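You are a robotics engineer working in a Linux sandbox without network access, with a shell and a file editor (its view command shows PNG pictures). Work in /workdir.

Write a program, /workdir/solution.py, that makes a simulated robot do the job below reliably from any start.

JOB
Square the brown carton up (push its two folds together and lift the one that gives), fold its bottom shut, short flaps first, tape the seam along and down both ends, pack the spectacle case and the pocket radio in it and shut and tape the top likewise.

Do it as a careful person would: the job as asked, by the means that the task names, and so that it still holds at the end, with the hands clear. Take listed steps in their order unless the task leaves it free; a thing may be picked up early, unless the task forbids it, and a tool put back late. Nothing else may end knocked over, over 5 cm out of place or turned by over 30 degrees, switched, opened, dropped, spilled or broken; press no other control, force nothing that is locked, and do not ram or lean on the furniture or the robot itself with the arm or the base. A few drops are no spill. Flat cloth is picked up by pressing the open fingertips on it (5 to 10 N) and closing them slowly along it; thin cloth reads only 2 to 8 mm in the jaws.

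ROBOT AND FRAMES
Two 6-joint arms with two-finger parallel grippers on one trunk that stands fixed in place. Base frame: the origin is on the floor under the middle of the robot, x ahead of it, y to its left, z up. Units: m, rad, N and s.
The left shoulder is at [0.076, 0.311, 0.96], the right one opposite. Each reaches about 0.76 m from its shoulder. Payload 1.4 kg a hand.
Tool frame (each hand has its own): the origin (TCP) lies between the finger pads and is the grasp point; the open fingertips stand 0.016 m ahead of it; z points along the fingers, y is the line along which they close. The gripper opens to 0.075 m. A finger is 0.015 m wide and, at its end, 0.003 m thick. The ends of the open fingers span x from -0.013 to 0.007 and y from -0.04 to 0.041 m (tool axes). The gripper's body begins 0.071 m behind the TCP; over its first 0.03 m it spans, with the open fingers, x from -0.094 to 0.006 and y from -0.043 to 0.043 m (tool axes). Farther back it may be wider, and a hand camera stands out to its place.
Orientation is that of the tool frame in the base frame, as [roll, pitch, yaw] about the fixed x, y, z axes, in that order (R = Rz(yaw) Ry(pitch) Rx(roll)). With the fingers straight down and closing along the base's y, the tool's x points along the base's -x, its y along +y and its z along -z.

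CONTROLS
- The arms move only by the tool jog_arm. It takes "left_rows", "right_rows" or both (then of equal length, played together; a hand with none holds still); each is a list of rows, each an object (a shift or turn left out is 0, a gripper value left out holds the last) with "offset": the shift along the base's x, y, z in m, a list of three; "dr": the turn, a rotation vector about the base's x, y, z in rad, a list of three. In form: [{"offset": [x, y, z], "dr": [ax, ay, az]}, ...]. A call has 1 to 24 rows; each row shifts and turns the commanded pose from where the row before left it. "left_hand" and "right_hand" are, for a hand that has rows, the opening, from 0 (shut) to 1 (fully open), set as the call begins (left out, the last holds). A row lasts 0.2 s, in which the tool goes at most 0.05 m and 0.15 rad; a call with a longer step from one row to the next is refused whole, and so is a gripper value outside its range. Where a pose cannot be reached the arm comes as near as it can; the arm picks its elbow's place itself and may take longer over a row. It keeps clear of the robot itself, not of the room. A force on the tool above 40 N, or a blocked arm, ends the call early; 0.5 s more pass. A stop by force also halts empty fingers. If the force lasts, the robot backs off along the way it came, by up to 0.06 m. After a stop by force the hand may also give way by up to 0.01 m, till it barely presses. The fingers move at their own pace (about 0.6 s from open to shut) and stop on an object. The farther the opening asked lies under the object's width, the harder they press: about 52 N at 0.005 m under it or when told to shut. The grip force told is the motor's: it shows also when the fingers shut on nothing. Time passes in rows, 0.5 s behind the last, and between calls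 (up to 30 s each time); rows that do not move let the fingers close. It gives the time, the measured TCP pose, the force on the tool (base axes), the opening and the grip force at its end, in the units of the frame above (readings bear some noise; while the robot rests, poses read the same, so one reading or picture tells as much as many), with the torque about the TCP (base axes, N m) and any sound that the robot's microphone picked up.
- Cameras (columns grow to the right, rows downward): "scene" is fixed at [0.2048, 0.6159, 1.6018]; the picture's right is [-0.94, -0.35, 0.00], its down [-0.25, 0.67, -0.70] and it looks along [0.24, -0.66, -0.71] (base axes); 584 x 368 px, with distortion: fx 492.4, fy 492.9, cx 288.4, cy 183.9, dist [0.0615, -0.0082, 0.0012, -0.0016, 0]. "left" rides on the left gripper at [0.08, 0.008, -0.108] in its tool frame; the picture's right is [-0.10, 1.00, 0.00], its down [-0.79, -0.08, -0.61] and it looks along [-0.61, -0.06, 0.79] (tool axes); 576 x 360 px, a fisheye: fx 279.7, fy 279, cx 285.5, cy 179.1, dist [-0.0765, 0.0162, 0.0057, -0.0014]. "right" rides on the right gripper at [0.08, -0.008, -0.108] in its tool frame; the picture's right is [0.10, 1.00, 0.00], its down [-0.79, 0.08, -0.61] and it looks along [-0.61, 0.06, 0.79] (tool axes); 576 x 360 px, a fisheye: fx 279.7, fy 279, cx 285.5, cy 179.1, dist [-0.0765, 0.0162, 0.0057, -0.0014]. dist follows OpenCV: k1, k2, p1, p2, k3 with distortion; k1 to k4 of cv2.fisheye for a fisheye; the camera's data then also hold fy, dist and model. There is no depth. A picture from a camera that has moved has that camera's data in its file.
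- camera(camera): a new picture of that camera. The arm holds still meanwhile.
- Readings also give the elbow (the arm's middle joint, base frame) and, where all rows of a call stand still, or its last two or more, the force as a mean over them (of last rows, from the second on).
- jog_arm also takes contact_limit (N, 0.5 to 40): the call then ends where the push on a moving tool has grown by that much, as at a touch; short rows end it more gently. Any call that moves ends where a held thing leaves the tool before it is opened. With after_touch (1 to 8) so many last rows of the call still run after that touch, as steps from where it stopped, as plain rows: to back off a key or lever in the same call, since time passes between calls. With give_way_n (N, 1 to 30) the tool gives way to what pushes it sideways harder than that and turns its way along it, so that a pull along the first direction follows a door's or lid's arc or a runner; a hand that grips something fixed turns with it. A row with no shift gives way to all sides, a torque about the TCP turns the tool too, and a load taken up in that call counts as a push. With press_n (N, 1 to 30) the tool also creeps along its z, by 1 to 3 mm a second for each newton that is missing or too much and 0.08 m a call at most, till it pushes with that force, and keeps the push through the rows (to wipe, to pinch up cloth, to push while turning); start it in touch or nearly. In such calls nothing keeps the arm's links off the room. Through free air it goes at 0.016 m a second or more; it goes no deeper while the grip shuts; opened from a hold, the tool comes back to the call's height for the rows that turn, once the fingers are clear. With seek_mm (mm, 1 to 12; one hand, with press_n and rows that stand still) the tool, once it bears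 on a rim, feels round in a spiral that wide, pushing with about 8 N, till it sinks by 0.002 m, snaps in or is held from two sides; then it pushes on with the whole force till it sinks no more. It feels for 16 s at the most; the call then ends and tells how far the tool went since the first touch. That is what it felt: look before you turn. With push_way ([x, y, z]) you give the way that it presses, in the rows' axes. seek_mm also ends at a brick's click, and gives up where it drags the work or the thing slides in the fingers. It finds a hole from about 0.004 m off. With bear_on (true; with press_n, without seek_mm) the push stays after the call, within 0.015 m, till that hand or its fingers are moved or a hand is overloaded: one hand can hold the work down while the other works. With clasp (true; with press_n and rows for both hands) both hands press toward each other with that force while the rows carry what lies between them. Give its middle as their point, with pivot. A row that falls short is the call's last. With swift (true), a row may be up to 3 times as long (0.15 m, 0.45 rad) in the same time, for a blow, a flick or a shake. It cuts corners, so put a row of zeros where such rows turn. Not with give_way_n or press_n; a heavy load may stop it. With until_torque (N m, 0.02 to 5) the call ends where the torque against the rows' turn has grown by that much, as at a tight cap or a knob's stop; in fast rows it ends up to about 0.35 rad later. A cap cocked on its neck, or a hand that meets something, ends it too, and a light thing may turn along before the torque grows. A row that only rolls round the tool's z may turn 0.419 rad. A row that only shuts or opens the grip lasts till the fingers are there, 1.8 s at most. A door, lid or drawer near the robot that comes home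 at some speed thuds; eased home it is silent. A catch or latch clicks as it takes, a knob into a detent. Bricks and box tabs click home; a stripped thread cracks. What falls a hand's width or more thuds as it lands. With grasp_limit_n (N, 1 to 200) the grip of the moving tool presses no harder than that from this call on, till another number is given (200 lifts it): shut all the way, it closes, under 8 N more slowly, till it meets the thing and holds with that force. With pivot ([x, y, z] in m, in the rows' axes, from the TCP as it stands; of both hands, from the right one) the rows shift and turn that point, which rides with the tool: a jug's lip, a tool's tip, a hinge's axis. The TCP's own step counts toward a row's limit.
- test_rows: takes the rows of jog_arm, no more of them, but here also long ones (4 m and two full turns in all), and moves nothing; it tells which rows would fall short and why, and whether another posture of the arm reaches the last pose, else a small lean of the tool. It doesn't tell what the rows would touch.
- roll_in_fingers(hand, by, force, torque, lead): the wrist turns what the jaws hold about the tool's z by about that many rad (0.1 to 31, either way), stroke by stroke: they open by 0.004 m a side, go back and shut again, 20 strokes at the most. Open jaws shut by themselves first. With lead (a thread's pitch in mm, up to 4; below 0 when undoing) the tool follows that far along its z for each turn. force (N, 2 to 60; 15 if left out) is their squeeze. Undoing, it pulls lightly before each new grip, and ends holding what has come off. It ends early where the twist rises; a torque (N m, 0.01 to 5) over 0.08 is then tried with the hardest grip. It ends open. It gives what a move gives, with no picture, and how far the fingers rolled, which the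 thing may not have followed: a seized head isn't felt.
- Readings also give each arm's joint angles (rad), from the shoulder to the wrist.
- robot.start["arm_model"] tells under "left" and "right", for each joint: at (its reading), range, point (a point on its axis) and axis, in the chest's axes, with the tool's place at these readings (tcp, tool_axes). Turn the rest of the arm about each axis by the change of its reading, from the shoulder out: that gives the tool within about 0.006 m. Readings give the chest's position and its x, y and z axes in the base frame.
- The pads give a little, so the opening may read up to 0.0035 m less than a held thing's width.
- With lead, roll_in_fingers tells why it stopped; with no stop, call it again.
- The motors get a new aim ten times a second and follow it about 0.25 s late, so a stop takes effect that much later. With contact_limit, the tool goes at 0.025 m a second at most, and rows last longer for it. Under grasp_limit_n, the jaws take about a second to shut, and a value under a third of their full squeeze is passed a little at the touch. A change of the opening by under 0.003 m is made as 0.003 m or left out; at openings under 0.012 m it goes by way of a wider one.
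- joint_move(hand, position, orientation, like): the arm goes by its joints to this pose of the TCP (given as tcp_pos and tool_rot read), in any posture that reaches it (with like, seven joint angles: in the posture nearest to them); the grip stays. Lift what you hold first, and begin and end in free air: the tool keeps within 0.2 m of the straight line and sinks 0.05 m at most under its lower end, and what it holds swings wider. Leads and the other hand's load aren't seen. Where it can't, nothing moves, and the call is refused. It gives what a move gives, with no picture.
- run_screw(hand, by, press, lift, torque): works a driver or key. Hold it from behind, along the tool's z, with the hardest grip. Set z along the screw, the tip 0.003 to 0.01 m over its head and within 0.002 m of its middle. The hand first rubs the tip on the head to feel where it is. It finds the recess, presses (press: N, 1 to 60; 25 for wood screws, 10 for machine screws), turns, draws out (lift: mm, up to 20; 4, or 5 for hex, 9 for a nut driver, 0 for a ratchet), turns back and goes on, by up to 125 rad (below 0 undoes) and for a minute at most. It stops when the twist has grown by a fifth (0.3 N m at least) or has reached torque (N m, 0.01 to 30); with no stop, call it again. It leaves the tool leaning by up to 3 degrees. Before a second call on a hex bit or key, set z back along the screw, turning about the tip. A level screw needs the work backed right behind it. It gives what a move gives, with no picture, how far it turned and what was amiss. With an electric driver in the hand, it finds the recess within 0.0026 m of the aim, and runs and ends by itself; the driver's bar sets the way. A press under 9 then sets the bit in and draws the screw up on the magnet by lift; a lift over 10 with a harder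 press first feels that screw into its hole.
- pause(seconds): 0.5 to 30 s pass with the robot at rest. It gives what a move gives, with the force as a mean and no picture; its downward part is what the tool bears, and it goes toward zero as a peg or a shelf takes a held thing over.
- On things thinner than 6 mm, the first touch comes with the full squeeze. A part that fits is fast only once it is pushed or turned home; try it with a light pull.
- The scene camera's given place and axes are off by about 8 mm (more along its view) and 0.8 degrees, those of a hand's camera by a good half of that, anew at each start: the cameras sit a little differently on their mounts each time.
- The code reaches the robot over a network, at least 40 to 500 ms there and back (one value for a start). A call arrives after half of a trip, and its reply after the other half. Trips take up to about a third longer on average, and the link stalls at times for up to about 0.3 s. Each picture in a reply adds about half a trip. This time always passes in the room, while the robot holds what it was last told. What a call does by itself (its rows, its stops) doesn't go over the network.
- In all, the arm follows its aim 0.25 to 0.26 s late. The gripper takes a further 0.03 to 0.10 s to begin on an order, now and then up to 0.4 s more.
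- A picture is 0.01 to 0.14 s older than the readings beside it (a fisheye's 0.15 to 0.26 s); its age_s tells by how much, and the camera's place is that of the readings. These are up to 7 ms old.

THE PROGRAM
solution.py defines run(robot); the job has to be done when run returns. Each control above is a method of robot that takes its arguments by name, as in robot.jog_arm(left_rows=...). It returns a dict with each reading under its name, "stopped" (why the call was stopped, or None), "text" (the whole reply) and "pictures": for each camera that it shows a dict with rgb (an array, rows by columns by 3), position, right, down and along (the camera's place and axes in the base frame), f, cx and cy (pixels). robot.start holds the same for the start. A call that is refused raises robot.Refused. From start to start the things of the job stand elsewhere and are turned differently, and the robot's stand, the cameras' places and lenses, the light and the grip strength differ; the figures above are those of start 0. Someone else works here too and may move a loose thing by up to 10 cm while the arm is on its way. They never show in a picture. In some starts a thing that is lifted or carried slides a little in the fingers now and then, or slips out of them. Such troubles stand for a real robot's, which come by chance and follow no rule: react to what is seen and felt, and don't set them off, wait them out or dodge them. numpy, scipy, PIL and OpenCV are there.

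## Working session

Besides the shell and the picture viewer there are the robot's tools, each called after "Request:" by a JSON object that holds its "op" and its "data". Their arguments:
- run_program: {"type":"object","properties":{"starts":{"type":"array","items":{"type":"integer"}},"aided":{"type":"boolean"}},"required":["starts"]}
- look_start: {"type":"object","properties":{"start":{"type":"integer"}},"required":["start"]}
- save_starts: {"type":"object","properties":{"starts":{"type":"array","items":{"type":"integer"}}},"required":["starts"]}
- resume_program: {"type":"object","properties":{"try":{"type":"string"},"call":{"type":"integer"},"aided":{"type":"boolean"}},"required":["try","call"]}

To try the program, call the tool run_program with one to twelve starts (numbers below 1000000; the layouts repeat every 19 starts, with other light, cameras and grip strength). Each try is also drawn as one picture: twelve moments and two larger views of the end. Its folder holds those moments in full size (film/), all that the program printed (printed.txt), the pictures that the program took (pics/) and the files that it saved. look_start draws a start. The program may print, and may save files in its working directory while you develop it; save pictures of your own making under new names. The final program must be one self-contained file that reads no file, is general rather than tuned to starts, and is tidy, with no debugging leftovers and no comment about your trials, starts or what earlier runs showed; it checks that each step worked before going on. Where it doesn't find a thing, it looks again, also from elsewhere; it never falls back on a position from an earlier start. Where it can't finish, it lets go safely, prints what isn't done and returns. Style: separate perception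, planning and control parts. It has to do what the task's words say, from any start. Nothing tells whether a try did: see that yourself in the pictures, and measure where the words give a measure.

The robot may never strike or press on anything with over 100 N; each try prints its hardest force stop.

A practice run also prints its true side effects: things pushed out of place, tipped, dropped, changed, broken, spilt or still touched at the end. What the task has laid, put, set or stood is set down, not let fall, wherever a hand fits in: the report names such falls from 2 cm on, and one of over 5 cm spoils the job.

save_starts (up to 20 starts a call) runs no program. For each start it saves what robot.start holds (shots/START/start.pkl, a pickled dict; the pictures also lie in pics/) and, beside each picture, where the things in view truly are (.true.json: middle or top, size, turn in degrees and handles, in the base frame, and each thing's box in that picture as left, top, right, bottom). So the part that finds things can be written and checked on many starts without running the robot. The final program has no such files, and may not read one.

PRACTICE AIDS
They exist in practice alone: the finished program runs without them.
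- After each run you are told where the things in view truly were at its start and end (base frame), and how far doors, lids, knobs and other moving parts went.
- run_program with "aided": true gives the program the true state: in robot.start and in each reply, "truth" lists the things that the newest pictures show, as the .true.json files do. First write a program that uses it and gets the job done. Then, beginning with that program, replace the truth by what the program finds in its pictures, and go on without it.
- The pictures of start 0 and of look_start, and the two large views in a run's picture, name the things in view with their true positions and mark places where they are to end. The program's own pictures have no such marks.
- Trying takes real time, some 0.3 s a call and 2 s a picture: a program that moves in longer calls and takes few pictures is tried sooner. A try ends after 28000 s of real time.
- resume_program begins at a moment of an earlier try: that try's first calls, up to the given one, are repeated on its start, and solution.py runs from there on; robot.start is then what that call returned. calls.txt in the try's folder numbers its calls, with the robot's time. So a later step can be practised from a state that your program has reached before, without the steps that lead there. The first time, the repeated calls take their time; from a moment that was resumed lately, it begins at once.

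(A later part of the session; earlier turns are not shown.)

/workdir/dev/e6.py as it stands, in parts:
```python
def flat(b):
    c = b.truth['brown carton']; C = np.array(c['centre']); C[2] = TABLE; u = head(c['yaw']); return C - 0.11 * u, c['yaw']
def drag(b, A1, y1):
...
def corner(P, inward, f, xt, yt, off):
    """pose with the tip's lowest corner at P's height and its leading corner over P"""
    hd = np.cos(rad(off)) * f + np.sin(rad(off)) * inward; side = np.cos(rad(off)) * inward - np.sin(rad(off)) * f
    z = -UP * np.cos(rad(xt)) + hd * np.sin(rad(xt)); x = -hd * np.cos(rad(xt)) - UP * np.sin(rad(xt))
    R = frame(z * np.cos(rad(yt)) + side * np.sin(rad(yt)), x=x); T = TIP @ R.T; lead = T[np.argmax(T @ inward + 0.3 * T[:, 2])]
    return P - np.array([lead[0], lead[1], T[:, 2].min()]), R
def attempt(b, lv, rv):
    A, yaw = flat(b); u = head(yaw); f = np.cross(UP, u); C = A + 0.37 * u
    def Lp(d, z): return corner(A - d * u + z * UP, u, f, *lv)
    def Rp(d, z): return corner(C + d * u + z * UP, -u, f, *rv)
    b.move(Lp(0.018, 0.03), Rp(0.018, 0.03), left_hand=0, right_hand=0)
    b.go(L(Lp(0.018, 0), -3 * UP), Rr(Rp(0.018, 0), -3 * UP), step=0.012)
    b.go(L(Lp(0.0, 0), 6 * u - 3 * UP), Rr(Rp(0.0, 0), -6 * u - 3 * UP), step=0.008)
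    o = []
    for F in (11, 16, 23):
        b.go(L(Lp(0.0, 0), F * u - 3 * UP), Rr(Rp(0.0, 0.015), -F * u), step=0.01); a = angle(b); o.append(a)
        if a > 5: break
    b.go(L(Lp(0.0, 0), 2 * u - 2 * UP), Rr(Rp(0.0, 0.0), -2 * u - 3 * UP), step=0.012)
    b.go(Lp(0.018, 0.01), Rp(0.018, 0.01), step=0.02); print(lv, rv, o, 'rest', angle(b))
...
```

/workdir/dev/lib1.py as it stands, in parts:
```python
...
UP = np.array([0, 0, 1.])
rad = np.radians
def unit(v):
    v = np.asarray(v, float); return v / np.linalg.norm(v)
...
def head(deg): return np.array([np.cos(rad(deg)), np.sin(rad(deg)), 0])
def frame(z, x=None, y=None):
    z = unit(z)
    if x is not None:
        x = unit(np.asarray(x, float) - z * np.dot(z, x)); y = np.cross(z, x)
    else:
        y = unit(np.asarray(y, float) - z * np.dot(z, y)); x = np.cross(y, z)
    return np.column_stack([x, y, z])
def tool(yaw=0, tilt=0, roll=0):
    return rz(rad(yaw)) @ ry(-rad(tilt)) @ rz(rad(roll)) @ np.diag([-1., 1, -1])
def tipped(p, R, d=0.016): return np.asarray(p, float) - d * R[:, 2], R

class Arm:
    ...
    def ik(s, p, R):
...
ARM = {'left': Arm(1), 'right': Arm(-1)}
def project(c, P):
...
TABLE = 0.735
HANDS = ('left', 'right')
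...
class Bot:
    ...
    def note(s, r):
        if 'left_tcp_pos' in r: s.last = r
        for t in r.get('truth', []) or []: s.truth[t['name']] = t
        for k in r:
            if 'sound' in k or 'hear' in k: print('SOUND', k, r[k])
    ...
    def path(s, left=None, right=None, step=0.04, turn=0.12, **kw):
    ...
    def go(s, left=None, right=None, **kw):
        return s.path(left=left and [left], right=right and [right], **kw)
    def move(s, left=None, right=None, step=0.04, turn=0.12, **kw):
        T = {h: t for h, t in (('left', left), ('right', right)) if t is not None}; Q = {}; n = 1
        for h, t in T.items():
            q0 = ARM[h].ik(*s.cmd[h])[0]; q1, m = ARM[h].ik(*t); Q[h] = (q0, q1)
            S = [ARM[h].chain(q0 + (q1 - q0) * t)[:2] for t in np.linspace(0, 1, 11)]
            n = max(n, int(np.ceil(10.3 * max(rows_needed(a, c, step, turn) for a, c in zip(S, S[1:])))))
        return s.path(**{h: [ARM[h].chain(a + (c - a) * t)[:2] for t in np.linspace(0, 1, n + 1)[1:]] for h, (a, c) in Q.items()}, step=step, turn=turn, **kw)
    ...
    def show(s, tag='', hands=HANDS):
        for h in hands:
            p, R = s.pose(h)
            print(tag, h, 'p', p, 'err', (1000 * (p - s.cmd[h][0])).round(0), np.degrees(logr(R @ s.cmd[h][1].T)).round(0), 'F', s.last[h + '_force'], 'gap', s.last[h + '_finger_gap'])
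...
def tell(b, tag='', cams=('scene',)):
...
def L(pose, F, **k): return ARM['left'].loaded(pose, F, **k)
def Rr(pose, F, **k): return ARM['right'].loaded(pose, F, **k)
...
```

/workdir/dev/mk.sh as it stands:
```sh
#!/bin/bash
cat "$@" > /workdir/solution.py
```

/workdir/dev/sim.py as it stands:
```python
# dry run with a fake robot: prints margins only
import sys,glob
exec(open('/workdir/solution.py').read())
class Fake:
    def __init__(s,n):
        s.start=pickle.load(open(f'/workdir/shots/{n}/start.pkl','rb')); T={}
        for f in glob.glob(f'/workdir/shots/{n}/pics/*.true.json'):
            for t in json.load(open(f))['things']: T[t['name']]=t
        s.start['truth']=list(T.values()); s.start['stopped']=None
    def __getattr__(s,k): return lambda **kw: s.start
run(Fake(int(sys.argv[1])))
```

Request:
{"op": "run_program", "data": {"starts": [11]}}

```text
start 11: the program ran to its end; ended at 24 s after 13 calls; force stops 0; side effects: none; picture: runs/015_start11/film.png
truly, at the start (base frame, m): brown carton middle [0.494, -0.051, 0.737], turned -87.0 degrees; spectacle case middle [0.577, 0.24, 0.757], turned 114.0 degrees; brown carton inside top [0.455, -0.053, 0.813], turned -87.0 degrees; pocket radio middle [0.546, 0.316, 0.77], turned -160.0 degrees; brown carton back bottom flap middle [0.418, -0.205, 0.746], turned to 0.0 degrees (shut 90.0, open 0.0); red tape gun middle [0.56, -0.484, 0.764], turned 4.0 degrees; brown carton back wall middle [0.502, -0.201, 0.746], turned to 178.0 degrees (shut 90.0, open 0.0); brown carton back top flap middle [0.586, -0.197, 0.746], turned to 0.0 degrees (shut 90.0, open 0.0)
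truly, at the end (base frame, m): brown carton middle [0.494, -0.051, 0.737], turned -87.0 degrees; spectacle case middle [0.577, 0.24, 0.757], turned 114.0 degrees; brown carton inside top [0.455, -0.053, 0.813], turned -87.0 degrees; pocket radio middle [0.546, 0.316, 0.77], turned -160.0 degrees; brown carton left bottom flap middle [0.413, -0.02, 0.743], turned to 0.0 degrees (shut 90.0, open 0.0); brown carton left wall middle [0.493, -0.016, 0.743], turned to 2.0 degrees (shut 90.0, open 0.0); brown carton front bottom flap middle [0.411, -0.055, 0.737], turned to 0.0 degrees (shut 90.0, open 0.0); brown carton back bottom flap middle [0.418, -0.205, 0.746], turned to 0.0 degrees (shut 90.0, open 0.0); brown carton back wall middle [0.502, -0.201, 0.746], turned to 178.0 degrees (shut 90.0, open 0.0); brown carton left top flap middle [0.572, -0.012, 0.743], turned to 0.0 degrees (shut 90.0, open 0.0); brown carton front top flap middle [0.578, -0.047, 0.737], turned to 0.0 degrees (shut 90.0, open 0.0); brown carton back top flap middle [0.586, -0.197, 0.746], turned to 0.0 degrees (shut 90.0, open 0.0); lost property tray middle [0.562, 0.277, 0.742], turned 112.0 degrees
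truly, parts that move: brown carton back bottom flap turns from 90 (shut) to 0 (open) degrees: 0 at the start, 0 to 0 on the way, 0 at the end; brown carton back wall turns from 90 (shut) to 0 (open) degrees: 178 at the start, 178 to 178 on the way, 178 at the end; brown carton back top flap turns from 90 (shut) to 0 (open) degrees: 0 at the start, 0 to 0 on the way, 0 at the end; brown carton left bottom flap turns from 90 (shut) to 0 (open) degrees: 0 at the start, 0 to 0 on the way, 0 at the end; brown carton left wall turns from 90 (shut) to 0 (open) degrees: 2 at the start, 2 to 2 on the way, 2 at the end; brown carton front bottom flap turns from 90 (shut) to 0 (open) degrees: 0 at the start, 0 to 0 on the way, 0 at the end; brown carton left top flap turns from 90 (shut) to 0 (open) degrees: 0 at the start, 0 to 0 on the way, 0 at the end; brown carton front top flap turns from 90 (shut) to 0 (open) degrees: 0 at the start, 0 to 0 on the way, 0 at the end
(array([-0.3274,  0.2291, -0.0139,  0.9239, -0.9459,  0.9547]), np.float64(0.5901454703355697))
0.8187369467585661
array([ 0.449 , -0.0982,  1.048 ]) [-3.124, 1.391, -3.122]
0.6743496002120153
array([ 0.451 , -0.1003,  1.0507]) [-1.742, 0.009, -1.569]
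0.6743496002120153
array([ 0.4505, -0.1002,  1.0503]) [-1.743, 0.005, -1.571]
0.3700277604385178
array([ 0.4504, -0.0983,  1.0502]) [1.745, 0.003, 1.571]
```

```bash
cd /workdir/dev; cat >> lib1.py <<'E'
def loadpic(f):
    c = json.load(open(f[:-4] + '.json')); c['rgb'] = cv2.imread(f[:-4] + '.png')[..., ::-1].copy(); return c
E
cat > t0.py <<'E'
exec(open('lib1.py').read())
import glob
fs=sorted(glob.glob('/workdir/runs/015_start11/pics/*_left.png'))[1:]
print(json.load(open(fs[0][:-4]+'.json')))
poses=[([0.449,-0.0982,1.048],[-3.124,1.391,-3.122]),([0.451,-0.1003,1.0507],[-1.742,0.009,-1.569]),([0.4505,-0.1002,1.0503],[-1.743,0.005,-1.571]),([0.4504,-0.0983,1.0502],[1.745,0.003,1.571])]
out=[]
for i,(f,(p,e)) in enumerate(zip(fs,poses)):
    c=loadpic(f); R=Rot.from_euler('xyz',e).as_matrix(); res=0.0005
    a,z=np.meshgrid(np.arange(-0.14,0.14,res),np.arange(-0.30,0.06,res),indexing='ij')
    off=[0,0.0,0.0,-0.04][i]
    X=np.stack([a,0*a,z] if i==0 else [0*a+off,a,z],-1).reshape(-1,3)@R.T+p
    uv=project(c,X).astype(np.float32).reshape(*a.shape,2); im=cv2.remap(c['rgb'],uv[...,0],uv[...,1],cv2.INTER_CUBIC)
    im=(255*(im/255.)**0.5).astype(np.uint8)
    for k in range(-14,15,2): im[min(int((k/100+.14)/res),len(im)-1),::(1 if k==0 else 4)]=(255,255,0)
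    for k in range(-30,6,2): im[::(1 if k==0 else 4),int((k/100+.30)/res)]=(255,255,0)
    out.append(im)
cv2.imwrite('../pics/a.png',np.vstack([np.hstack(out[:2]),np.hstack(out[2:])])[...,::-1])
E
python t0.py
```

```text
{'position': [0.3963, 0.1997, 1.0219], 'right': [0.9996, -0.0275, -0.0036], 'down': [0.0063, 0.0984, 0.9951], 'along': [-0.027, -0.9947, 0.0985], 'f': 279.7, 'cx': 285.5, 'cy': 179.1, 'fy': 279.0, 'dist': [-0.0765, 0.0162, 0.0057, -0.0014], 'model': 'fisheye', 'age_s': 0.207}
```

View /workdir/pics/a.png

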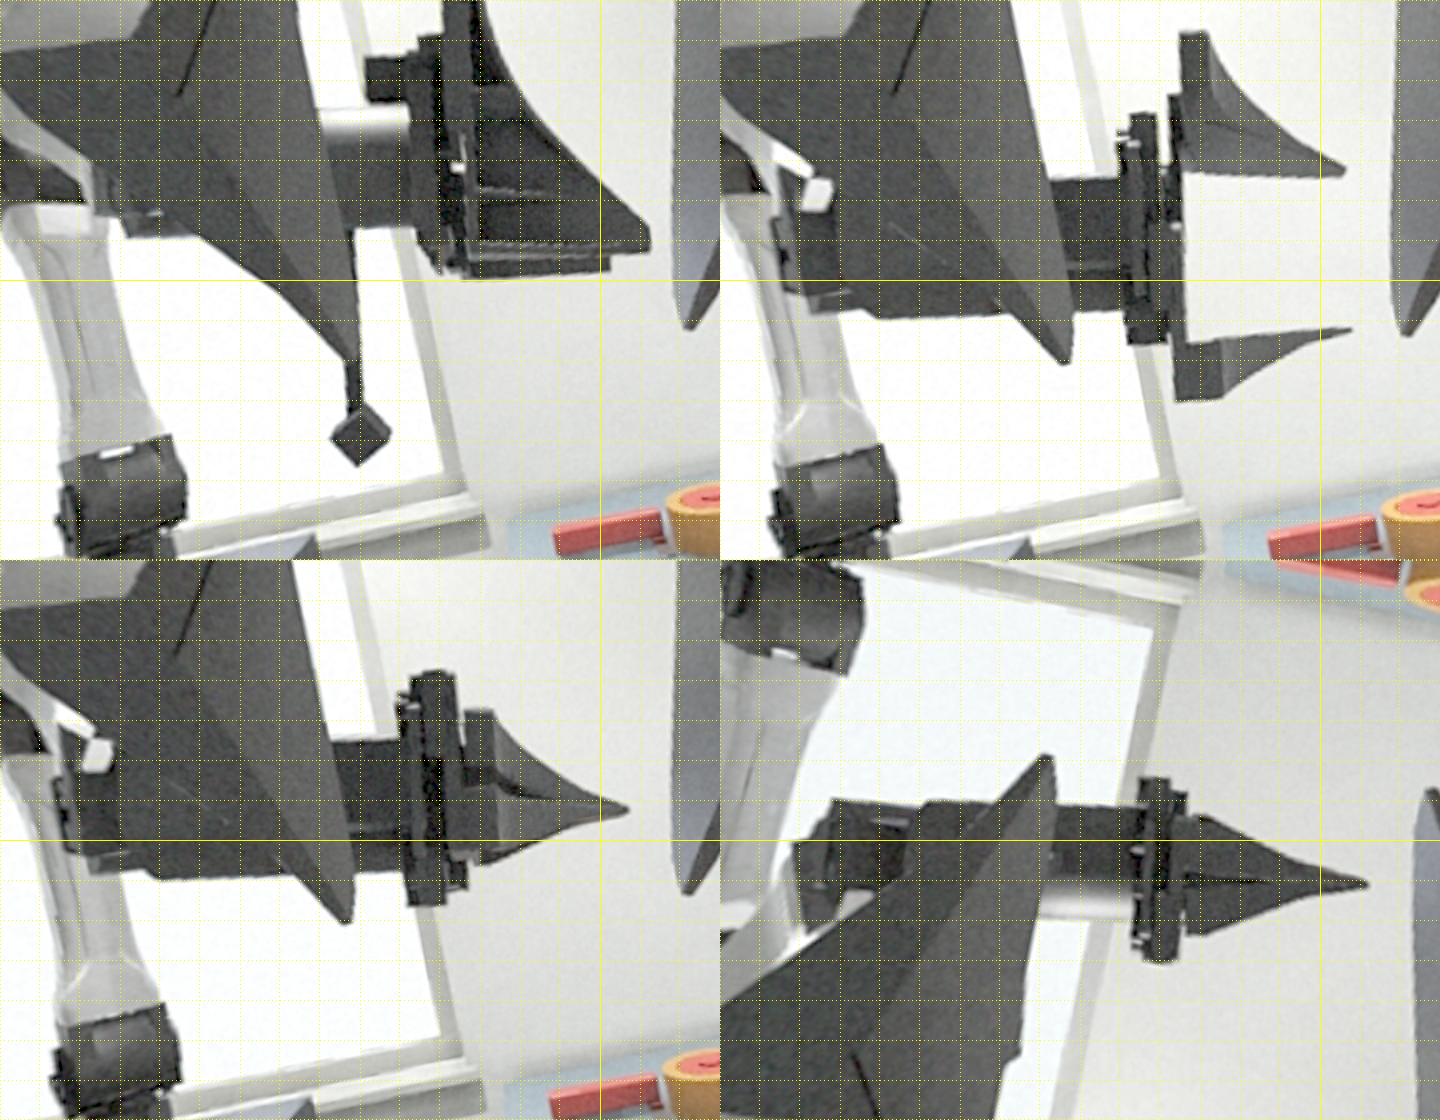

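```bash
cd /workdir/dev
cat >> lib1.py <<'E'
def hand_spheres(gap):
    S = []
    for z, xs, y, r in ((0.0, (-0.022, 0.003), 0.002, 0.003), (-0.02, (-0.043, -0.02, 0.002), 0.005, 0.005), (-0.04, (-0.065, -0.035, 0.0), 0.009, 0.008), (-0.058, (-0.083, -0.045, -0.007), 0.015, 0.014)):
        S += [(x, s * (gap / 2 + y), z, r) for x in xs for s in (-1, 1)]
    S += [(x, y, -0.085, 0.016) for x in (-0.08, -0.045, -0.008) for y in (-0.033, 0, 0.033)]
    S += [(-0.044, 0, z, 0.034) for z in (-0.12, -0.15, -0.18)]
    S += [(0.09, 0, -0.118, 0.018), (0.03, 0, -0.12, 0.008), (0.06, 0, -0.12, 0.008)]
    return np.array(S)
def ikv(arm, p, R):
    """batch: returns q, margin, link spheres"""
    W = p - R @ arm.TCP; w = W - arm.base; a = np.arctan2(w[..., 1], w[..., 0]); ca, sa = np.cos(a), np.sin(a)
    T = R @ arm.R0.T; M0 = ca[..., None] * T[..., 0, :] + sa[..., None] * T[..., 1, :]; M1 = ca[..., None] * T[..., 1, :] - sa[..., None] * T[..., 0, :]
    th = np.arctan2(-T[..., 2, 0], M0[..., 0])
    r, z = np.hypot(w[..., 0], w[..., 1]) - 0.02 - arm.L3 * np.cos(th), w[..., 2] + arm.L3 * np.sin(th)
    L2 = np.hypot(arm.FORE[0], arm.FORE[2]); d = np.hypot(r, z)
    e = np.arccos(np.clip((d * d - arm.L1 ** 2 - L2 ** 2) / (2 * arm.L1 * L2), -1, 1))
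    q2 = np.arctan2(r, z) - np.arctan2(L2 * np.sin(e), arm.L1 + L2 * np.cos(e)); q3 = e - np.pi / 2 + np.arctan2(arm.FORE[2], arm.FORE[0])
    q = np.stack([a, q2, q3, (th - q2 - q3 + np.pi) % (2 * np.pi) - np.pi, np.arcsin(np.clip(M1[..., 0], -1, 1)), np.arctan2(-M1[..., 2], M1[..., 1])], -1)
    m = np.minimum(np.minimum(q - arm.LO, arm.HI - q).min(-1), (arm.L1 + L2 - d) * 10)
    def at(r, z): return arm.base + np.stack([(r + 0.02) * ca, (r + 0.02) * sa, z], -1)
    el, wr = at(arm.L1 * np.sin(q2), arm.L1 * np.cos(q2)), at(r, z)
    top = W + 0.055 * np.stack([np.sin(th) * ca, np.sin(th) * sa, np.cos(th)], -1)
    return q, m, np.stack([top, wr, wr * 0.67 + el * 0.33, wr * 0.33 + el * 0.67, el], -2)
LINK_R = np.array([0.036, 0.04, 0.04, 0.045, 0.05])
def body(h, p, R, gap):
    S = hand_spheres(gap); q, m, links = ikv(ARM[h], p, R)
    return m, np.concatenate([p[..., None, :] + np.einsum('...ij,kj->...ki', R, S[:, :3]), links], -2), np.r_[S[:, 3], LINK_R]
def box_dist(P, box):
    c, G, hs = box; d = np.abs((P - c) @ G) - hs
    return np.linalg.norm(np.maximum(d, 0), axis=-1) + np.minimum(d.max(-1), 0)
def clearance(P, rr, boxes):
    d = (P[..., 2] - TABLE - rr).min(-1)
    for bx in boxes: d = np.minimum(d, (box_dist(P, bx) - rr).min(-1))
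    return d
HL, HW, HH, FLAP, CARD = 0.11, 0.075, 0.0456, 0.076, 0.0033
def flap_box(c, G, out, ang, sgn=1):
    """flap over the wall whose outward normal is out (carton axes); ang in degrees inward"""
    out = np.asarray(out, float); short = out[0] != 0; along = np.cross(UP, out); a = rad(ang)
    d = sgn * UP * np.cos(a) - out * np.sin(a); hinge = out * ((HL if short else HW) + CARD / 2) + sgn * UP * (HH - 0.004 * short)
    return c + G @ (hinge + d * FLAP / 2), G @ np.column_stack([along, d, np.cross(along, d)]), np.array([(HW if short else HL) - 0.003, FLAP / 2, CARD / 2])
OUT = {'L': (-1, 0, 0), 'R': (1, 0, 0), 'N': (0, -1, 0), 'F': (0, 1, 0)}
def carton_boxes(c, G, ang):
    B = [(c + G @ (np.array(o) * [HL, HW, 0]), G, np.array([CARD if o[0] else HL, CARD if o[1] else HW, HH])) for o in OUT.values()]
    return B + [flap_box(c, G, OUT[k], ang.get(k, 0)) for k in OUT]
CAND = np.array([tool(y, t, r) for y in range(-180, 180, 15) for t in range(10, 81, 10) for r in range(-180, 180, 30)])
def choose(h, tips, boxes, gap=0, cand=CAND, want=0.02):
    m = np.full(len(cand), 9.); cl = np.full(len(cand), 9.); keep = np.arange(len(cand))
    for P, bx in zip(tips, boxes):
        R = cand[keep]; mm, X, rr = body(h, P - 0.016 * R[:, :, 2], R, gap); m[keep] = np.minimum(m[keep], mm)
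        ok = mm > 0.05; keep = keep[ok]
        d = np.min([box_dist(X[ok], x) for x in bx] + [X[ok][..., 2] - TABLE], 0) - rr
        depth = np.r_[0.016 - hand_spheres(gap)[:, 2], np.ones(5)]
        cl[keep] = np.minimum(cl[keep], (d / np.minimum(want, 0.25 * depth)).min(-1))
    sc = np.minimum(m[keep] / 0.4, cl[keep]); k = keep[np.argmax(sc)]
    print('choose', h, 'margin %.2f clear %.2f' % (m[k], cl[k]), 'z', cand[k][:, 2].round(2), 'x', cand[k][:, 0].round(2))
    return cand[k]
E
python - <<'E'
s=open('e6.py').read()
open('e8.py','w').write(s[:s.index('def attempt')]+'''
def sweep(b, at, AA, **kw):
    P = [at(a) for a in AA]; return b.path([p[0] for p in P], [p[1] for p in P], **kw)
def square(b):
    A, yaw = flat(b); u = head(yaw); f = np.cross(UP, u); B = A + 0.22 * u
    def fold(a): return B + 0.15 * (np.cos(rad(a)) * u + np.sin(rad(a)) * UP)
    def Lp(d, z, a=0): return corner(A - d * u + z * UP, u, f, 5, np.interp(a, [20, 90], [33, 42]), 10)
    def Rp(d, z, a=0):
        t = np.clip((a - 15) / 30, 0, 1)
        return corner(fold(a) + d * u + (z - 0.005 * min(1, a / 10)) * UP, -u, f, 28 + 4 * t, 15 + 27 * t, 30 * (1 - t))
    b.move(Lp(0.018, 0.03), Rp(0.018, 0.03), left_hand=0, right_hand=0)
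    b.go(L(Lp(0.018, 0), -3 * UP), Rr(Rp(0.018, 0), -3 * UP), step=0.012)
    b.go(L(Lp(0.0, 0), 6 * u - 3 * UP), Rr(Rp(0.0, 0), -6 * u - 3 * UP), step=0.008)
    def at(a):
        F = np.interp(a, [0, 12, 25, 45], [20, 20, 11, 6])
        return L(Lp(0, 0, a), F * u - 3 * UP), Rr(Rp(0, 0.002, a), F * unit(A + 0.08 * u - fold(a)))
    b.go(*at(2), step=0.01); sweep(b, at, np.linspace(2, 14, 8)); tell(b, '14'); sweep(b, at, np.linspace(16, 45, 14)); tell(b, '45'); b.show()
    RV = frame(-u - UP + 0.75 * f, y=u - UP)
    def vee(a, back=0, F=3):
        C = fold(a) + 0.004 * UP; d = unit(-u - UP); depth = np.interp(a, [45, 70, 90, 110], [0.03, 0.028, 0.02, 0.014])
        return L(Lp(0, 0, a), 4 * u - 3 * UP), Rr(tipped(C + d * (depth - back), RV), F * unit(B - 0.05 * u - C))
    b.go(*vee(45, 0.012), right_hand=0.042 / 0.075, step=0.006); b.go(*vee(45), step=0.01); tell(b, 'in', ('scene', 'right'))
    sweep(b, vee, np.linspace(47, 75, 10)); tell(b, '75')
    sweep(b, vee, np.linspace(77, 106, 10)); tell(b, '106', ('scene', 'right')); b.show()
    sweep(b, lambda a: vee(a, 0, 1), np.linspace(102, 88, 5)); b.go(Lp(0.03, 0.02, 90), vee(88, 0.06, 0)[1], step=0.012); tell(b, 'done')
def clasp(c, psi, phi, d, F, gam=58):
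    u = head(psi); f = np.cross(UP, u); e = np.cos(rad(phi)) * f - np.sin(rad(phi)) * UP; g = rad(gam)
    RL = frame(np.sin(g) * u + np.cos(g) * e, x=np.sin(g) * e - np.cos(g) * u)
    RR = frame(-0.65 * u + 0.6 * f - 0.55 * UP, y=u - 0.6 * UP + 0.5 * f)
    return L(tipped(c - (0.117 + d) * u, RL), F * u), Rr(tipped(c + (0.115 + d) * u, RR), -F * u)
def turn(b, c0, psi0, c1, psi1, F=6):
    pl, pr = clasp(c0, psi0, 40, 0.03, 0)
    b.move(pl, (pr[0] + 0.08 * UP + 0.03 * head(psi0), pr[1]), left_hand=0.8, right_hand=0); b.go(pl, pr, step=0.02)
    b.go(*clasp(c0, psi0, 40, 0, F), step=0.008); tell(b, 'clasped')
    def at(t):
        c = c0 + (c1 - c0) * np.clip(t * 2, 0, 1); c[2] = np.interp(t, [0, 0.3, 0.85, 1], [c0[2], TABLE + 0.165, TABLE + 0.165, c1[2] + 0.02])
        return clasp(c, np.interp(t, [0.05, 0.4], [psi0, psi1]), np.interp(t, [0.25, 0.85], [40, 130]), 0, F)
    sweep(b, at, np.linspace(0, 1, 41)); tell(b, 'turned'); b.show()
    b.go(*clasp(c1 - 0.005 * UP, psi1, 130, 0, F), step=0.008); b.go(*clasp(c1, psi1, 130, 0.03, 0), step=0.008); tell(b, 'set')
def run(robot):
    b = Bot(robot)
    A, y = flat(b); M = A + 0.185 * head(y); M[0] = 0.43; M[1] += 0.015
    drag(b, M - 0.185 * head(-90), -90)
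    square(b)
    A, y = flat(b); c = A + 0.11 * head(y) + 0.078 * UP
    turn(b, c, y, np.array([0.45, -0.14, TABLE + 0.122]), -62)
''')
E
./mk.sh lib1.py e8.py; python sim.py 11 | grep -a -i "margin"
```

```text
LOW MARGIN {'left': 0.72, 'right': -0.91}
LOW MARGIN {'left': 0.72, 'right': -0.88}
LOW MARGIN {'left': 0.73, 'right': -0.87}
LOW MARGIN {'left': 0.73, 'right': -0.64}
LOW MARGIN {'left': 0.73, 'right': -0.56}
LOW MARGIN {'left': 0.78, 'right': -0.7}
LOW MARGIN {'left': 0.56, 'right': -0.98}
LOW MARGIN {'left': 0.56, 'right': -1.08}
LOW MARGIN {'left': 0.51, 'right': -1.02}
LOW MARGIN {'left': 0.51, 'right': -1.06}
LOW MARGIN {'left': 0.69, 'right': -0.07}
```

```bash
cd /workdir/dev; sed -i 's/0.75 \* f, y=u - UP)/0.75 * f, y=UP - u)/; s/0.55 \* UP, y=u - 0.6 \* UP + 0.5 \* f)/0.55 * UP, x=-f - UP)/' e8.py; ./mk.sh lib1.py e8.py; python sim.py 11 | grep -a -i "margin"; cat > t0.py <<'E'
exec(open('/workdir/solution.py').read())
for psi in(-90,-62):
  for phi in (40,85,130):
    print(psi,phi,[ARM[h].ik(*p) for h,p in zip(HANDS,clasp(np.array([0.45,-0.1,0.9]),psi,phi,0,6))])
E
python t0.py
```

```text
-90 40 [(array([-0.5149,  0.299 ,  0.8156, -0.7364, -0.6698,  1.2   ]), np.float64(0.6673639385739745)), (array([-0.0647,  0.1352,  0.6982, -0.0226,  0.8275, -0.0383]), np.float64(0.7085301787197928))]
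-90 85 [(array([-0.4106,  0.4518,  0.1977,  0.2713, -0.9441,  0.9508]), np.float64(0.5918813139099178)), (array([-0.0647,  0.1352,  0.6982, -0.0226,  0.8275, -0.0383]), np.float64(0.7085301787197928))]
-90 130 [(array([-0.3378,  1.1355, -0.9188,  1.4806, -1.213 ,  0.97  ]), np.float64(0.05543482487729934)), (array([-0.0647,  0.1352,  0.6982, -0.0226,  0.8275, -0.0383]), np.float64(0.7085301787197928))]
-62 40 [(array([-0.9086,  0.2154,  0.9497, -0.9003,  0.1843,  0.8615]), np.float64(0.5332735052840922)), (array([-0.0547,  0.6225, -0.0657,  0.8284,  1.0659, -0.6905]), np.float64(0.4700600351901305))]
-62 85 [(array([-0.6277,  0.1323,  0.7025, -0.3582, -0.3728,  0.3294]), np.float64(0.7804898761848622)), (array([-0.0547,  0.6225, -0.0657,  0.8284,  1.0659, -0.6905]), np.float64(0.4700600351901305))]
-62 130 [(array([-0.3937,  0.3872,  0.4722, -0.193 , -0.9286, -0.1281]), np.float64(0.6073521622333589)), (array([-0.0547,  0.6225, -0.0657,  0.8284,  1.0659, -0.6905]), np.float64(0.4700600351901305))]
```

Request:
{"op": "run_program", "data": {"starts": [11], "aided": true}}

```text
start 11: the program ran to its end; ended at 65 s after 35 calls; force stops 0; side effects: none; picture: runs/016_start11/film.png
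truly, at the start (base frame, m): brown carton middle [0.494, -0.051, 0.737], turned -87.0 degrees; spectacle case middle [0.577, 0.24, 0.757], turned 114.0 degrees; brown carton inside top [0.455, -0.053, 0.813], turned -87.0 degrees; pocket radio middle [0.546, 0.316, 0.77], turned -160.0 degrees; brown carton back bottom flap middle [0.418, -0.205, 0.746], turned to 0.0 degrees (shut 90.0, open 0.0); red tape gun middle [0.56, -0.484, 0.764], turned 4.0 degrees; brown carton back wall middle [0.502, -0.201, 0.746], turned to 178.0 degrees (shut 90.0, open 0.0); brown carton back top flap middle [0.586, -0.197, 0.746], turned to 0.0 degrees (shut 90.0, open 0.0)
truly, at the end (base frame, m): brown carton middle [0.476, 0.063, 0.737], turned -93.0 degrees; spectacle case middle [0.592, 0.243, 0.757], turned 109.0 degrees; brown carton inside top [0.436, 0.065, 0.814], turned -93.0 degrees; pocket radio middle [0.569, 0.322, 0.77], turned -165.0 degrees; brown carton back bottom flap middle [0.385, -0.078, 0.778], turned to 0.0 degrees (shut 90.0, open 0.0); brown carton front bottom flap middle [0.392, 0.067, 0.737], turned to -0.0 degrees (shut 90.0, open 0.0); brown carton left bottom flap middle [0.398, 0.104, 0.758], turned to 0.9 degrees (shut 90.0, open 0.0); brown carton back wall middle [0.468, -0.083, 0.778], turned to 165.7 degrees (shut 90.0, open 0.0); brown carton right bottom flap middle [0.386, -0.116, 0.755], turned to -0.1 degrees (shut 90.0, open 0.0); brown carton left wall middle [0.478, 0.1, 0.759], turned to 14.3 degrees (shut 90.0, open 0.0); brown carton right wall middle [0.466, -0.121, 0.755], turned to 14.3 degrees (shut 90.0, open 0.0); brown carton right top flap middle [0.546, -0.125, 0.755], turned to -0.1 degrees (shut 90.0, open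 0.0); brown carton back top flap middle [0.552, -0.087, 0.778], turned to 0.0 degrees (shut 90.0, open 0.0); brown carton left top flap middle [0.558, 0.096, 0.759], turned to -0.0 degrees (shut 90.0, open 0.0); brown carton front top flap middle [0.56, 0.058, 0.737], turned to 0.0 degrees (shut 90.0, open 0.0); red tape gun middle [0.56, -0.484, 0.764], turned 4.0 degrees
truly, parts that move: brown carton back bottom flap turns from 90 (shut) to 0 (open) degrees: 0 at the start, 0 to 0 on the way, 0 at the end; brown carton back wall turns from 90 (shut) to 0 (open) degrees: 178 at the start, 122 to 178 on the way, 165.7 at the end; brown carton back top flap turns from 90 (shut) to 0 (open) degrees: 0 at the start, 0 to 0 on the way, 0 at the end; brown carton left wall turns from 90 (shut) to 0 (open) degrees: 2 at the start, 2 to 58 on the way, 14.3 at the end; brown carton left bottom flap turns from 90 (shut) to 0 (open) degrees: 0 at the start, 0 to 0.9 on the way, 0.9 at the end; brown carton left top flap turns from 90 (shut) to 0 (open) degrees: 0 at the start, 0 to 0 on the way, -0 at the end; brown carton front bottom flap turns from 90 (shut) to 0 (open) degrees: 0 at the start, 0 to 0 on the way, -0 at the end; brown carton front top flap turns from 90 (shut) to 0 (open) degrees: 0 at the start, 0 to 0.1 on the way, 0 at the end
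[off] t=11 c=[0.46, -0.043, 0.737] yaw=-88.0 tilt=0 lw=2 kbf=0 lbf=0 kw=178 fbf=0 ltf=0 ktf=0 ftf=0 F [0.5, -0.6, -1.0] [-0.9, -0.6, -1.3]
[14] t=22 c=[0.46, -0.043, 0.737] yaw=-88.0 tilt=0 lw=13 lbf=0 kw=167 ltf=0 kbf=0 fbf=0 ftf=0 ktf=0 F [-1.2, 16.0, 1.0] [1.4, -16.0, 1.3]
[45] t=26 c=[0.462, -0.043, 0.737] yaw=-91.0 tilt=0 lw=46 lbf=0 kw=134 ltf=0 fbf=0 kbf=0 ktf=0 ftf=0 F [-0.2, 4.1, 2.4] [-2.0, -1.9, 0.7]
 left p [0.4429 0.0749 0.7515] err [ 1. 13.  0.] [3. 1. 1.] F [-0.2, 4.1, 2.4] gap 0.0
 right p [ 0.4447 -0.267   0.8473] err [  7. -14.  -4.] [-3. -1. -1.] F [-2.0, -1.9, 0.7] gap 0.0
[in] t=29 c=[0.467, -0.043, 0.738] yaw=-88.0 tilt=0 lw=58 lbf=0 ltf=0 kw=122 fbf=0 kbf=0 ftf=0 ktf=0 rw=58 rbf=-0 rtf=-0 F [-0.2, 1.8, 1.9] [-0.6, -1.8, 0.9]
[75] t=33 c=[0.463, -0.035, 0.783] yaw=-90.0 tilt=25 rw=40 lw=40 rbf=-0 lbf=0 rtf=-0 kw=140 ltf=0 kbf=0 fbf=0 ktf=0 ftf=0 F [0.3, 1.6, 3.6] [1.0, -1.5, -0.6]
[106] t=36 c=[0.466, -0.016, 0.813] yaw=-88.0 tilt=43 lw=28 rw=28 lbf=0 kw=152 rbf=-0 kbf=0 ltf=0 fbf=0 rtf=-0 ktf=0 ftf=0 F [-1.0, 2.4, 2.1] [0.8, -0.2, 0.1]
 left p [0.443  0.077  0.7506] err [2. 4. 5.] [1. 0. 1.] F [-1.0, 2.4, 2.1] gap 0.0
 right p [ 0.4487 -0.1176  0.8709] err [ 3. -2.  4.] [ 0. -1. -0.] F [0.8, -0.2, 0.1] gap 0.0422
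[done] t=41 c=[0.47, 0.004, 0.786] yaw=-92.0 tilt=27 rw=27 lw=27 lbf=0 rbf=-0 rtf=-0 kw=153 fbf=0 ltf=0 kbf=0 ktf=0 ftf=0 F [1.8, -0.1, 0.8] [-3.1, 0.0, -1.5]
[clasped] t=50 c=[0.476, 0.063, 0.737] yaw=-93.0 tilt=0 kw=166 lw=14 rw=14 kbf=0 lbf=1 rbf=-0 fbf=-0 ktf=0 ltf=-0 rtf=-0 ftf=0 F [-1.9, 0.0, 0.5] [-0.9, -1.2, 1.8]
[turned] t=60 c=[0.476, 0.063, 0.737] yaw=-93.0 tilt=0 kbf=0 kw=166 rbf=-0 rw=14 rtf=-0 fbf=-0 ktf=0 lbf=1 lw=14 ftf=0 ltf=-0 F [0.5, -0.1, 0.3] [0.1, -0.6, 0.5]
 left p [ 0.4074 -0.0331  0.9021] err [ 0. -1.  3.] [ 0. -0.  0.] F [0.5, -0.1, 0.3] gap 0.0599
 right p [ 0.4817 -0.2292  0.8929] err [1. 1. 2.] [-0. -0. -0.] F [0.1, -0.6, 0.5] gap 0.0
[set] t=64 c=[0.476, 0.063, 0.737] yaw=-93.0 tilt=0 kbf=0 fbf=-0 lbf=1 kw=166 rbf=-0 lw=14 rw=14 rtf=-0 ktf=0 ltf=-0 ftf=0 F [1.2, -0.7, -1.3] [-2.2, 2.2, -0.5]
```

```bash
cd /workdir/dev
cat >> lib1.py <<'E'
def tube_boxes(A, u, a):
    f = np.cross(UP, u); d = np.cos(rad(a)) * u + np.sin(rad(a)) * UP; G = np.column_stack([u, f, UP]); H = np.column_stack([d, f, np.cross(d, f)]); A = A + CARD * UP
    return [(A + 0.15 * d + 0.11 * u, G, np.array([0.11, 0.122, CARD])), (A + 0.075 * d, H, np.array([0.075, 0.118, CARD])), (A + 0.22 * u + 0.075 * d, H, np.array([0.075, 0.118, CARD]))]
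def wall_angle(S): return [180 - t['now'] if 'back' in n else t['now'] for n, t in S.items() if n.endswith('wall')][0]
E
python - <<'E'
s=open('e8.py').read()
a=s.index("    RV = frame("); c=s.index("def clasp")
s=s[:a]+'''    sweep(b, at, np.linspace(47, 57, 5)); tell(b, '57')
    sweep(b, lambda a: (L(Lp(0, 0, a), 3 * u - 2 * UP), Rp(0, 0, a)), np.linspace(55, 32, 7)); b.go(Lp(0.025, 0.02, 30), Rp(0.025, 0, 32), step=0.01)
    a0 = wall_angle(tell(b, 'released'))
    A, yaw = flat(b); u = head(yaw); f = np.cross(UP, u); B = A + 0.22 * u
    H = A + 0.15 * u - 0.105 * f + CARD * UP
    RL = choose('left', [H, H, H - 0.05 * f + 0.02 * UP], [tube_boxes(A, u, a) for a in (max(a0, 30), 107, max(a0, 30))])
    def push(a, d=0): return fold(a) + (0.004 + d) * u - 0.022 * UP + np.interp(a, [45, 90, 110], [-0.013, 0, 0.006]) * u - 0.015 * f
    RR = frame(-UP - 0.75 * u + 0.6 * f, x=-f)
    p, R = b.cmd['left']; b.go(left=(p + 0.05 * UP - 0.05 * f, R))
    b.move(tipped(H - 0.06 * f + 0.04 * UP, RL), tipped(push(a0, 0.03), RR)); b.go(left=tipped(H + 0.015 * UP, RL), step=0.015); b.go(left=L(tipped(H, RL), -8 * UP), step=0.01); tell(b, 'held', ('scene', 'left'))
    def up(a): return b.cmd['left'], Rr(tipped(push(a), RR), -1.5 * u)
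    sweep(b, up, np.linspace(a0, 75, 12)); tell(b, '75')
    sweep(b, up, np.linspace(77, 100, 8)); tell(b, '100'); b.go(right=tipped(push(80, 0.02), RR), step=0.012); tell(b, 'back')
    sweep(b, up, np.linspace(85, 108, 8)); tell(b, '108'); b.show(); b.go(right=tipped(push(85, 0.02), RR), step=0.012); tell(b, 'back', ('scene', 'left'))
    b.go(left=tipped(H + 0.02 * UP, RL), step=0.015); b.go(left=tipped(H - 0.06 * f + 0.04 * UP, RL)); b.go(left=tipped(A - 0.06 * u - 0.17 * f + 0.1 * UP, RL)); b.note(b.r.pause(seconds=8)); tell(b, 'done')
'''+s[c:]
open('e8.py','w').write(s)
E
./mk.sh lib1.py e8.py; python sim.py 11 | grep -a -i "margin"
```

```text
choose left margin 0.72 clear 1.02 z [ 0.77  0.   -0.64] x [-0.  1. -0.]
```

Request:
{"op": "run_program", "data": {"starts": [11], "aided": true}}

```text
start 11: the program ran to its end; ended at 92 s after 50 calls; force stops 0; side effects: none; picture: runs/017_start11/film.png
truly, at the start (base frame, m): brown carton middle [0.494, -0.051, 0.737], turned -87.0 degrees; spectacle case middle [0.577, 0.24, 0.757], turned 114.0 degrees; brown carton inside top [0.455, -0.053, 0.813], turned -87.0 degrees; pocket radio middle [0.546, 0.316, 0.77], turned -160.0 degrees; brown carton back bottom flap middle [0.418, -0.205, 0.746], turned to 0.0 degrees (shut 90.0, open 0.0); red tape gun middle [0.56, -0.484, 0.764], turned 4.0 degrees; brown carton back wall middle [0.502, -0.201, 0.746], turned to 178.0 degrees (shut 90.0, open 0.0); brown carton back top flap middle [0.586, -0.197, 0.746], turned to 0.0 degrees (shut 90.0, open 0.0)
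truly, at the end (base frame, m): brown carton middle [0.527, 0.024, 0.737], turned -108.0 degrees; spectacle case middle [0.577, 0.24, 0.757], turned 114.0 degrees; brown carton inside top [0.49, 0.037, 0.814], turned -108.0 degrees; pocket radio middle [0.546, 0.316, 0.77], turned -160.0 degrees; brown carton front bottom flap middle [0.448, 0.05, 0.737], turned to -0.0 degrees (shut 90.0, open 0.0); brown carton back bottom flap middle [0.402, -0.093, 0.746], turned to 0.0 degrees (shut 90.0, open 0.0); brown carton left bottom flap middle [0.462, 0.082, 0.743], turned to 0.4 degrees (shut 90.0, open 0.0); brown carton right top flap middle [0.547, -0.176, 0.739], turned to -0.0 degrees (shut 90.0, open 0.0); brown carton right bottom flap middle [0.395, -0.127, 0.739], turned to -0.0 degrees (shut 90.0, open 0.0); brown carton right wall middle [0.471, -0.152, 0.739], turned to 2.0 degrees (shut 90.0, open 0.0); brown carton back top flap middle [0.561, -0.144, 0.746], turned to 0.0 degrees (shut 90.0, open 0.0); brown carton back wall middle [0.481, -0.118, 0.746], turned to 178.0 degrees (shut 90.0, open 0.0); brown carton left wall middle [0.538, 0.058, 0.743], turned to 2.0 degrees (shut 90.0, open 0.0); red tape gun middle [0.56, -0.484, 0.764], turned 4.0 degrees; brown carton front top flap middle [0.607, -0.001, 0.737], turned to 0.0 degrees (shut 90.0, open 0.0); brown carton left top flap middle [0.614, 0.033, 0.743], turned to 0.0 degrees (shut 90.0, open 0.0)
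truly, parts that move: brown carton back bottom flap turns from 90 (shut) to 0 (open) degrees: 0 at the start, 0 to 0 on the way, 0 at the end; brown carton back wall turns from 90 (shut) to 0 (open) degrees: 178 at the start, 120.1 to 178 on the way, 178 at the end; brown carton back top flap turns from 90 (shut) to 0 (open) degrees: 0 at the start, 0 to 0 on the way, 0 at the end; brown carton left wall turns from 90 (shut) to 0 (open) degrees: 2 at the start, 2 to 59.9 on the way, 2 at the end; brown carton left bottom flap turns from 90 (shut) to 0 (open) degrees: 0 at the start, 0 to 0.5 on the way, 0.4 at the end; brown carton left top flap turns from 90 (shut) to 0 (open) degrees: 0 at the start, 0 to 0 on the way, 0 at the end; brown carton front bottom flap turns from 90 (shut) to 0 (open) degrees: 0 at the start, 0 to 0 on the way, -0 at the end; brown carton front top flap turns from 90 (shut) to 0 (open) degrees: 0 at the start, 0 to 0 on the way, 0 at the end
 [2.0, -2.9, 0.2]
[released] t=32 c=[0.467, -0.043, 0.737] yaw=-90.0 tilt=0 lw=18 lbf=0 kw=162 ltf=0 kbf=0 fbf=0 ktf=0 ftf=0 F [-3.4, 0.8, -0.4] [-2.3, 0.5, -0.2]
choose left margin 0.81 clear 1.02 z [ 0.74 -0.2  -0.64] x [ 0.26  0.97 -0.  ]
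STOP None  as far as the arm can: row 20 (row 20: the arm would meet the robot's body; short by 0.005 m and 0.035 rad)"]
STOP None ed as far as the arm can: row 6 (row 6: the arm would meet the robot's body; short by 0.007 m and 0.017 rad)"]
[held] t=42 c=[0.465, -0.066, 0.737] yaw=-84.0 tilt=0 fbf=-0 lbf=0 kbf=0 kw=178 lw=2 ktf=0 ltf=0 ftf=0 F [-2.9, 0.1, 7.0] [0.9, -0.2, -0.1]
[75] t=46 c=[0.465, -0.066, 0.737] yaw=-84.0 tilt=0 fbf=-0 lbf=0 lw=2 kw=178 kbf=0 ktf=0 ltf=0 ftf=0 F [-2.9, 1.4, 9.9] [-0.9, 0.0, 0.1]
[100] t=49 c=[0.465, -0.066, 0.737] yaw=-84.0 tilt=0 fbf=-0 lbf=0 lw=2 kw=178 kbf=0 ktf=0 ftf=0 ltf=0 F [-1.7, 1.6, 9.8] [2.0, 0.3, 0.4]
[back] t=52 c=[0.465, -0.066, 0.737] yaw=-84.0 tilt=0 fbf=-0 lbf=0 lw=2 kw=178 kbf=0 ktf=0 ltf=0 ftf=0 F [-2.0, 2.9, 8.8] [0.4, 0.5, -0.1]
[108] t=55 c=[0.465, -0.066, 0.737] yaw=-84.0 tilt=0 fbf=-0 lbf=0 lw=2 kbf=0 kw=178 ftf=0 ltf=0 ktf=0 F [-2.8, 0.9, 9.5] [-0.9, 0.0, 0.4]
 left p [ 0.3486 -0.0821  0.7571] err [-0.  0. -0.] [-0. -0. -0.] F [-2.8, 0.9, 9.5] gap 0.0
 right p [ 0.4413 -0.1209  0.867 ] err [-2. -2. -3.] [ 0.  1. -0.] F [-0.9, 0.0, 0.4] gap 0.0
[back] t=57 c=[0.465, -0.066, 0.737] yaw=-84.0 tilt=0 fbf=-0 lbf=0 lw=2 kw=178 kbf=0 ktf=0 ltf=0 ftf=0 F [-3.0, 1.9, 9.8] [-1.7, 0.4, -1.0]
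STOP None ched as far as the arm can: row 1 (row 1: the arm would meet the robot's body; short by 0.016 m and 0.0 rad)"]
STOP None ched as far as the arm can: row 1 (row 1: the arm would meet the robot's body; short by 0.041 m and 0.0 rad)"]
[done] t=70 c=[0.465, -0.066, 0.737] yaw=-85.0 tilt=0 fbf=-0 lbf=0 lw=2 kw=178 kbf=0 ktf=0 ltf=0 ftf=0 F [1.1, 0.3, 5.2] [-0.3, 0.2, -0.6]
[clasped] t=77 c=[0.527, 0.024, 0.737] yaw=-108.0 tilt=0 fbf=-0 lbf=0 kw=178 kbf=0 lw=2 ktf=0 ltf=0 ftf=0 F [-1.0, 0.2, -0.2] [2.3, -0.4, -1.3]
[turned] t=87 c=[0.527, 0.024, 0.737] yaw=-108.0 tilt=0 kbf=0 fbf=-0 kw=178 lbf=0 ktf=0 lw=2 ftf=0 ltf=0 F [0.3, -0.4, 1.7] [-0.4, 1.0, 0.8]
 left p [ 0.3934 -0.021   0.8791] err [-14.  12. -20.] [-3. -1. -6.] F [0.3, -0.4, 1.7] gap 0.0599
 right p [ 0.4815 -0.2312  0.8903] err [ 1. -1. -0.] [-1. -0.  0.] F [-0.4, 1.0, 0.8] gap 0.0
[set] t=92 c=[0.527, 0.024, 0.737] yaw=-108.0 tilt=0 fbf=-0 kbf=0 lbf=0 ktf=0 kw=178 lw=2 ftf=0 ltf=0 F [0.0, -0.7, -1.8] [-4.5, 1.6, 0.2]
```

```bash
cd /workdir/dev
python - <<'E'
s=open('e8.py').read()
a=s.index("    sweep(b, at, np.linspace(47, 57"); c=s.index("def clasp")
s=s[:a]+'''    def at2(a, F=4):
        return L(Lp(0, 0, a), (F + 1) * u - 3 * UP), Rr(Rp(0, 0.002, a), F * unit(B - 0.06 * u - fold(a)))
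    for a0, a1 in ((47, 60), (62, 75), (77, 90), (92, 105), (107, 118)):
        sweep(b, at2, np.linspace(a0, a1, 6)); tell(b, str(a1), ('scene', 'right'))
    for a0, a1 in ((116, 100), (98, 85), (83, 70)):
        sweep(b, lambda a: at2(a, 1), np.linspace(a0, a1, 5)); tell(b, str(a1))
    b.go(Lp(0.025, 0.02, 90), Rp(0.03, 0.02, 70), step=0.01); tell(b, 'rel'); b.note(b.r.pause(seconds=10)); tell(b, '10s')
'''+s[c:]
s=s.replace("    A, y = flat(b); c = A + 0.11","    return\n    A, y = flat(b); c = A + 0.11")
open('e8.py','w').write(s)
E
./mk.sh lib1.py e8.py; python sim.py 11 | grep -a -i "margin"
```

```text
(no output)
```

Request:
{"op": "resume_program", "data": {"try": "017_start11", "call": 0, "aided": true}}

```text
refused: call: 1 to 50 in that try
```

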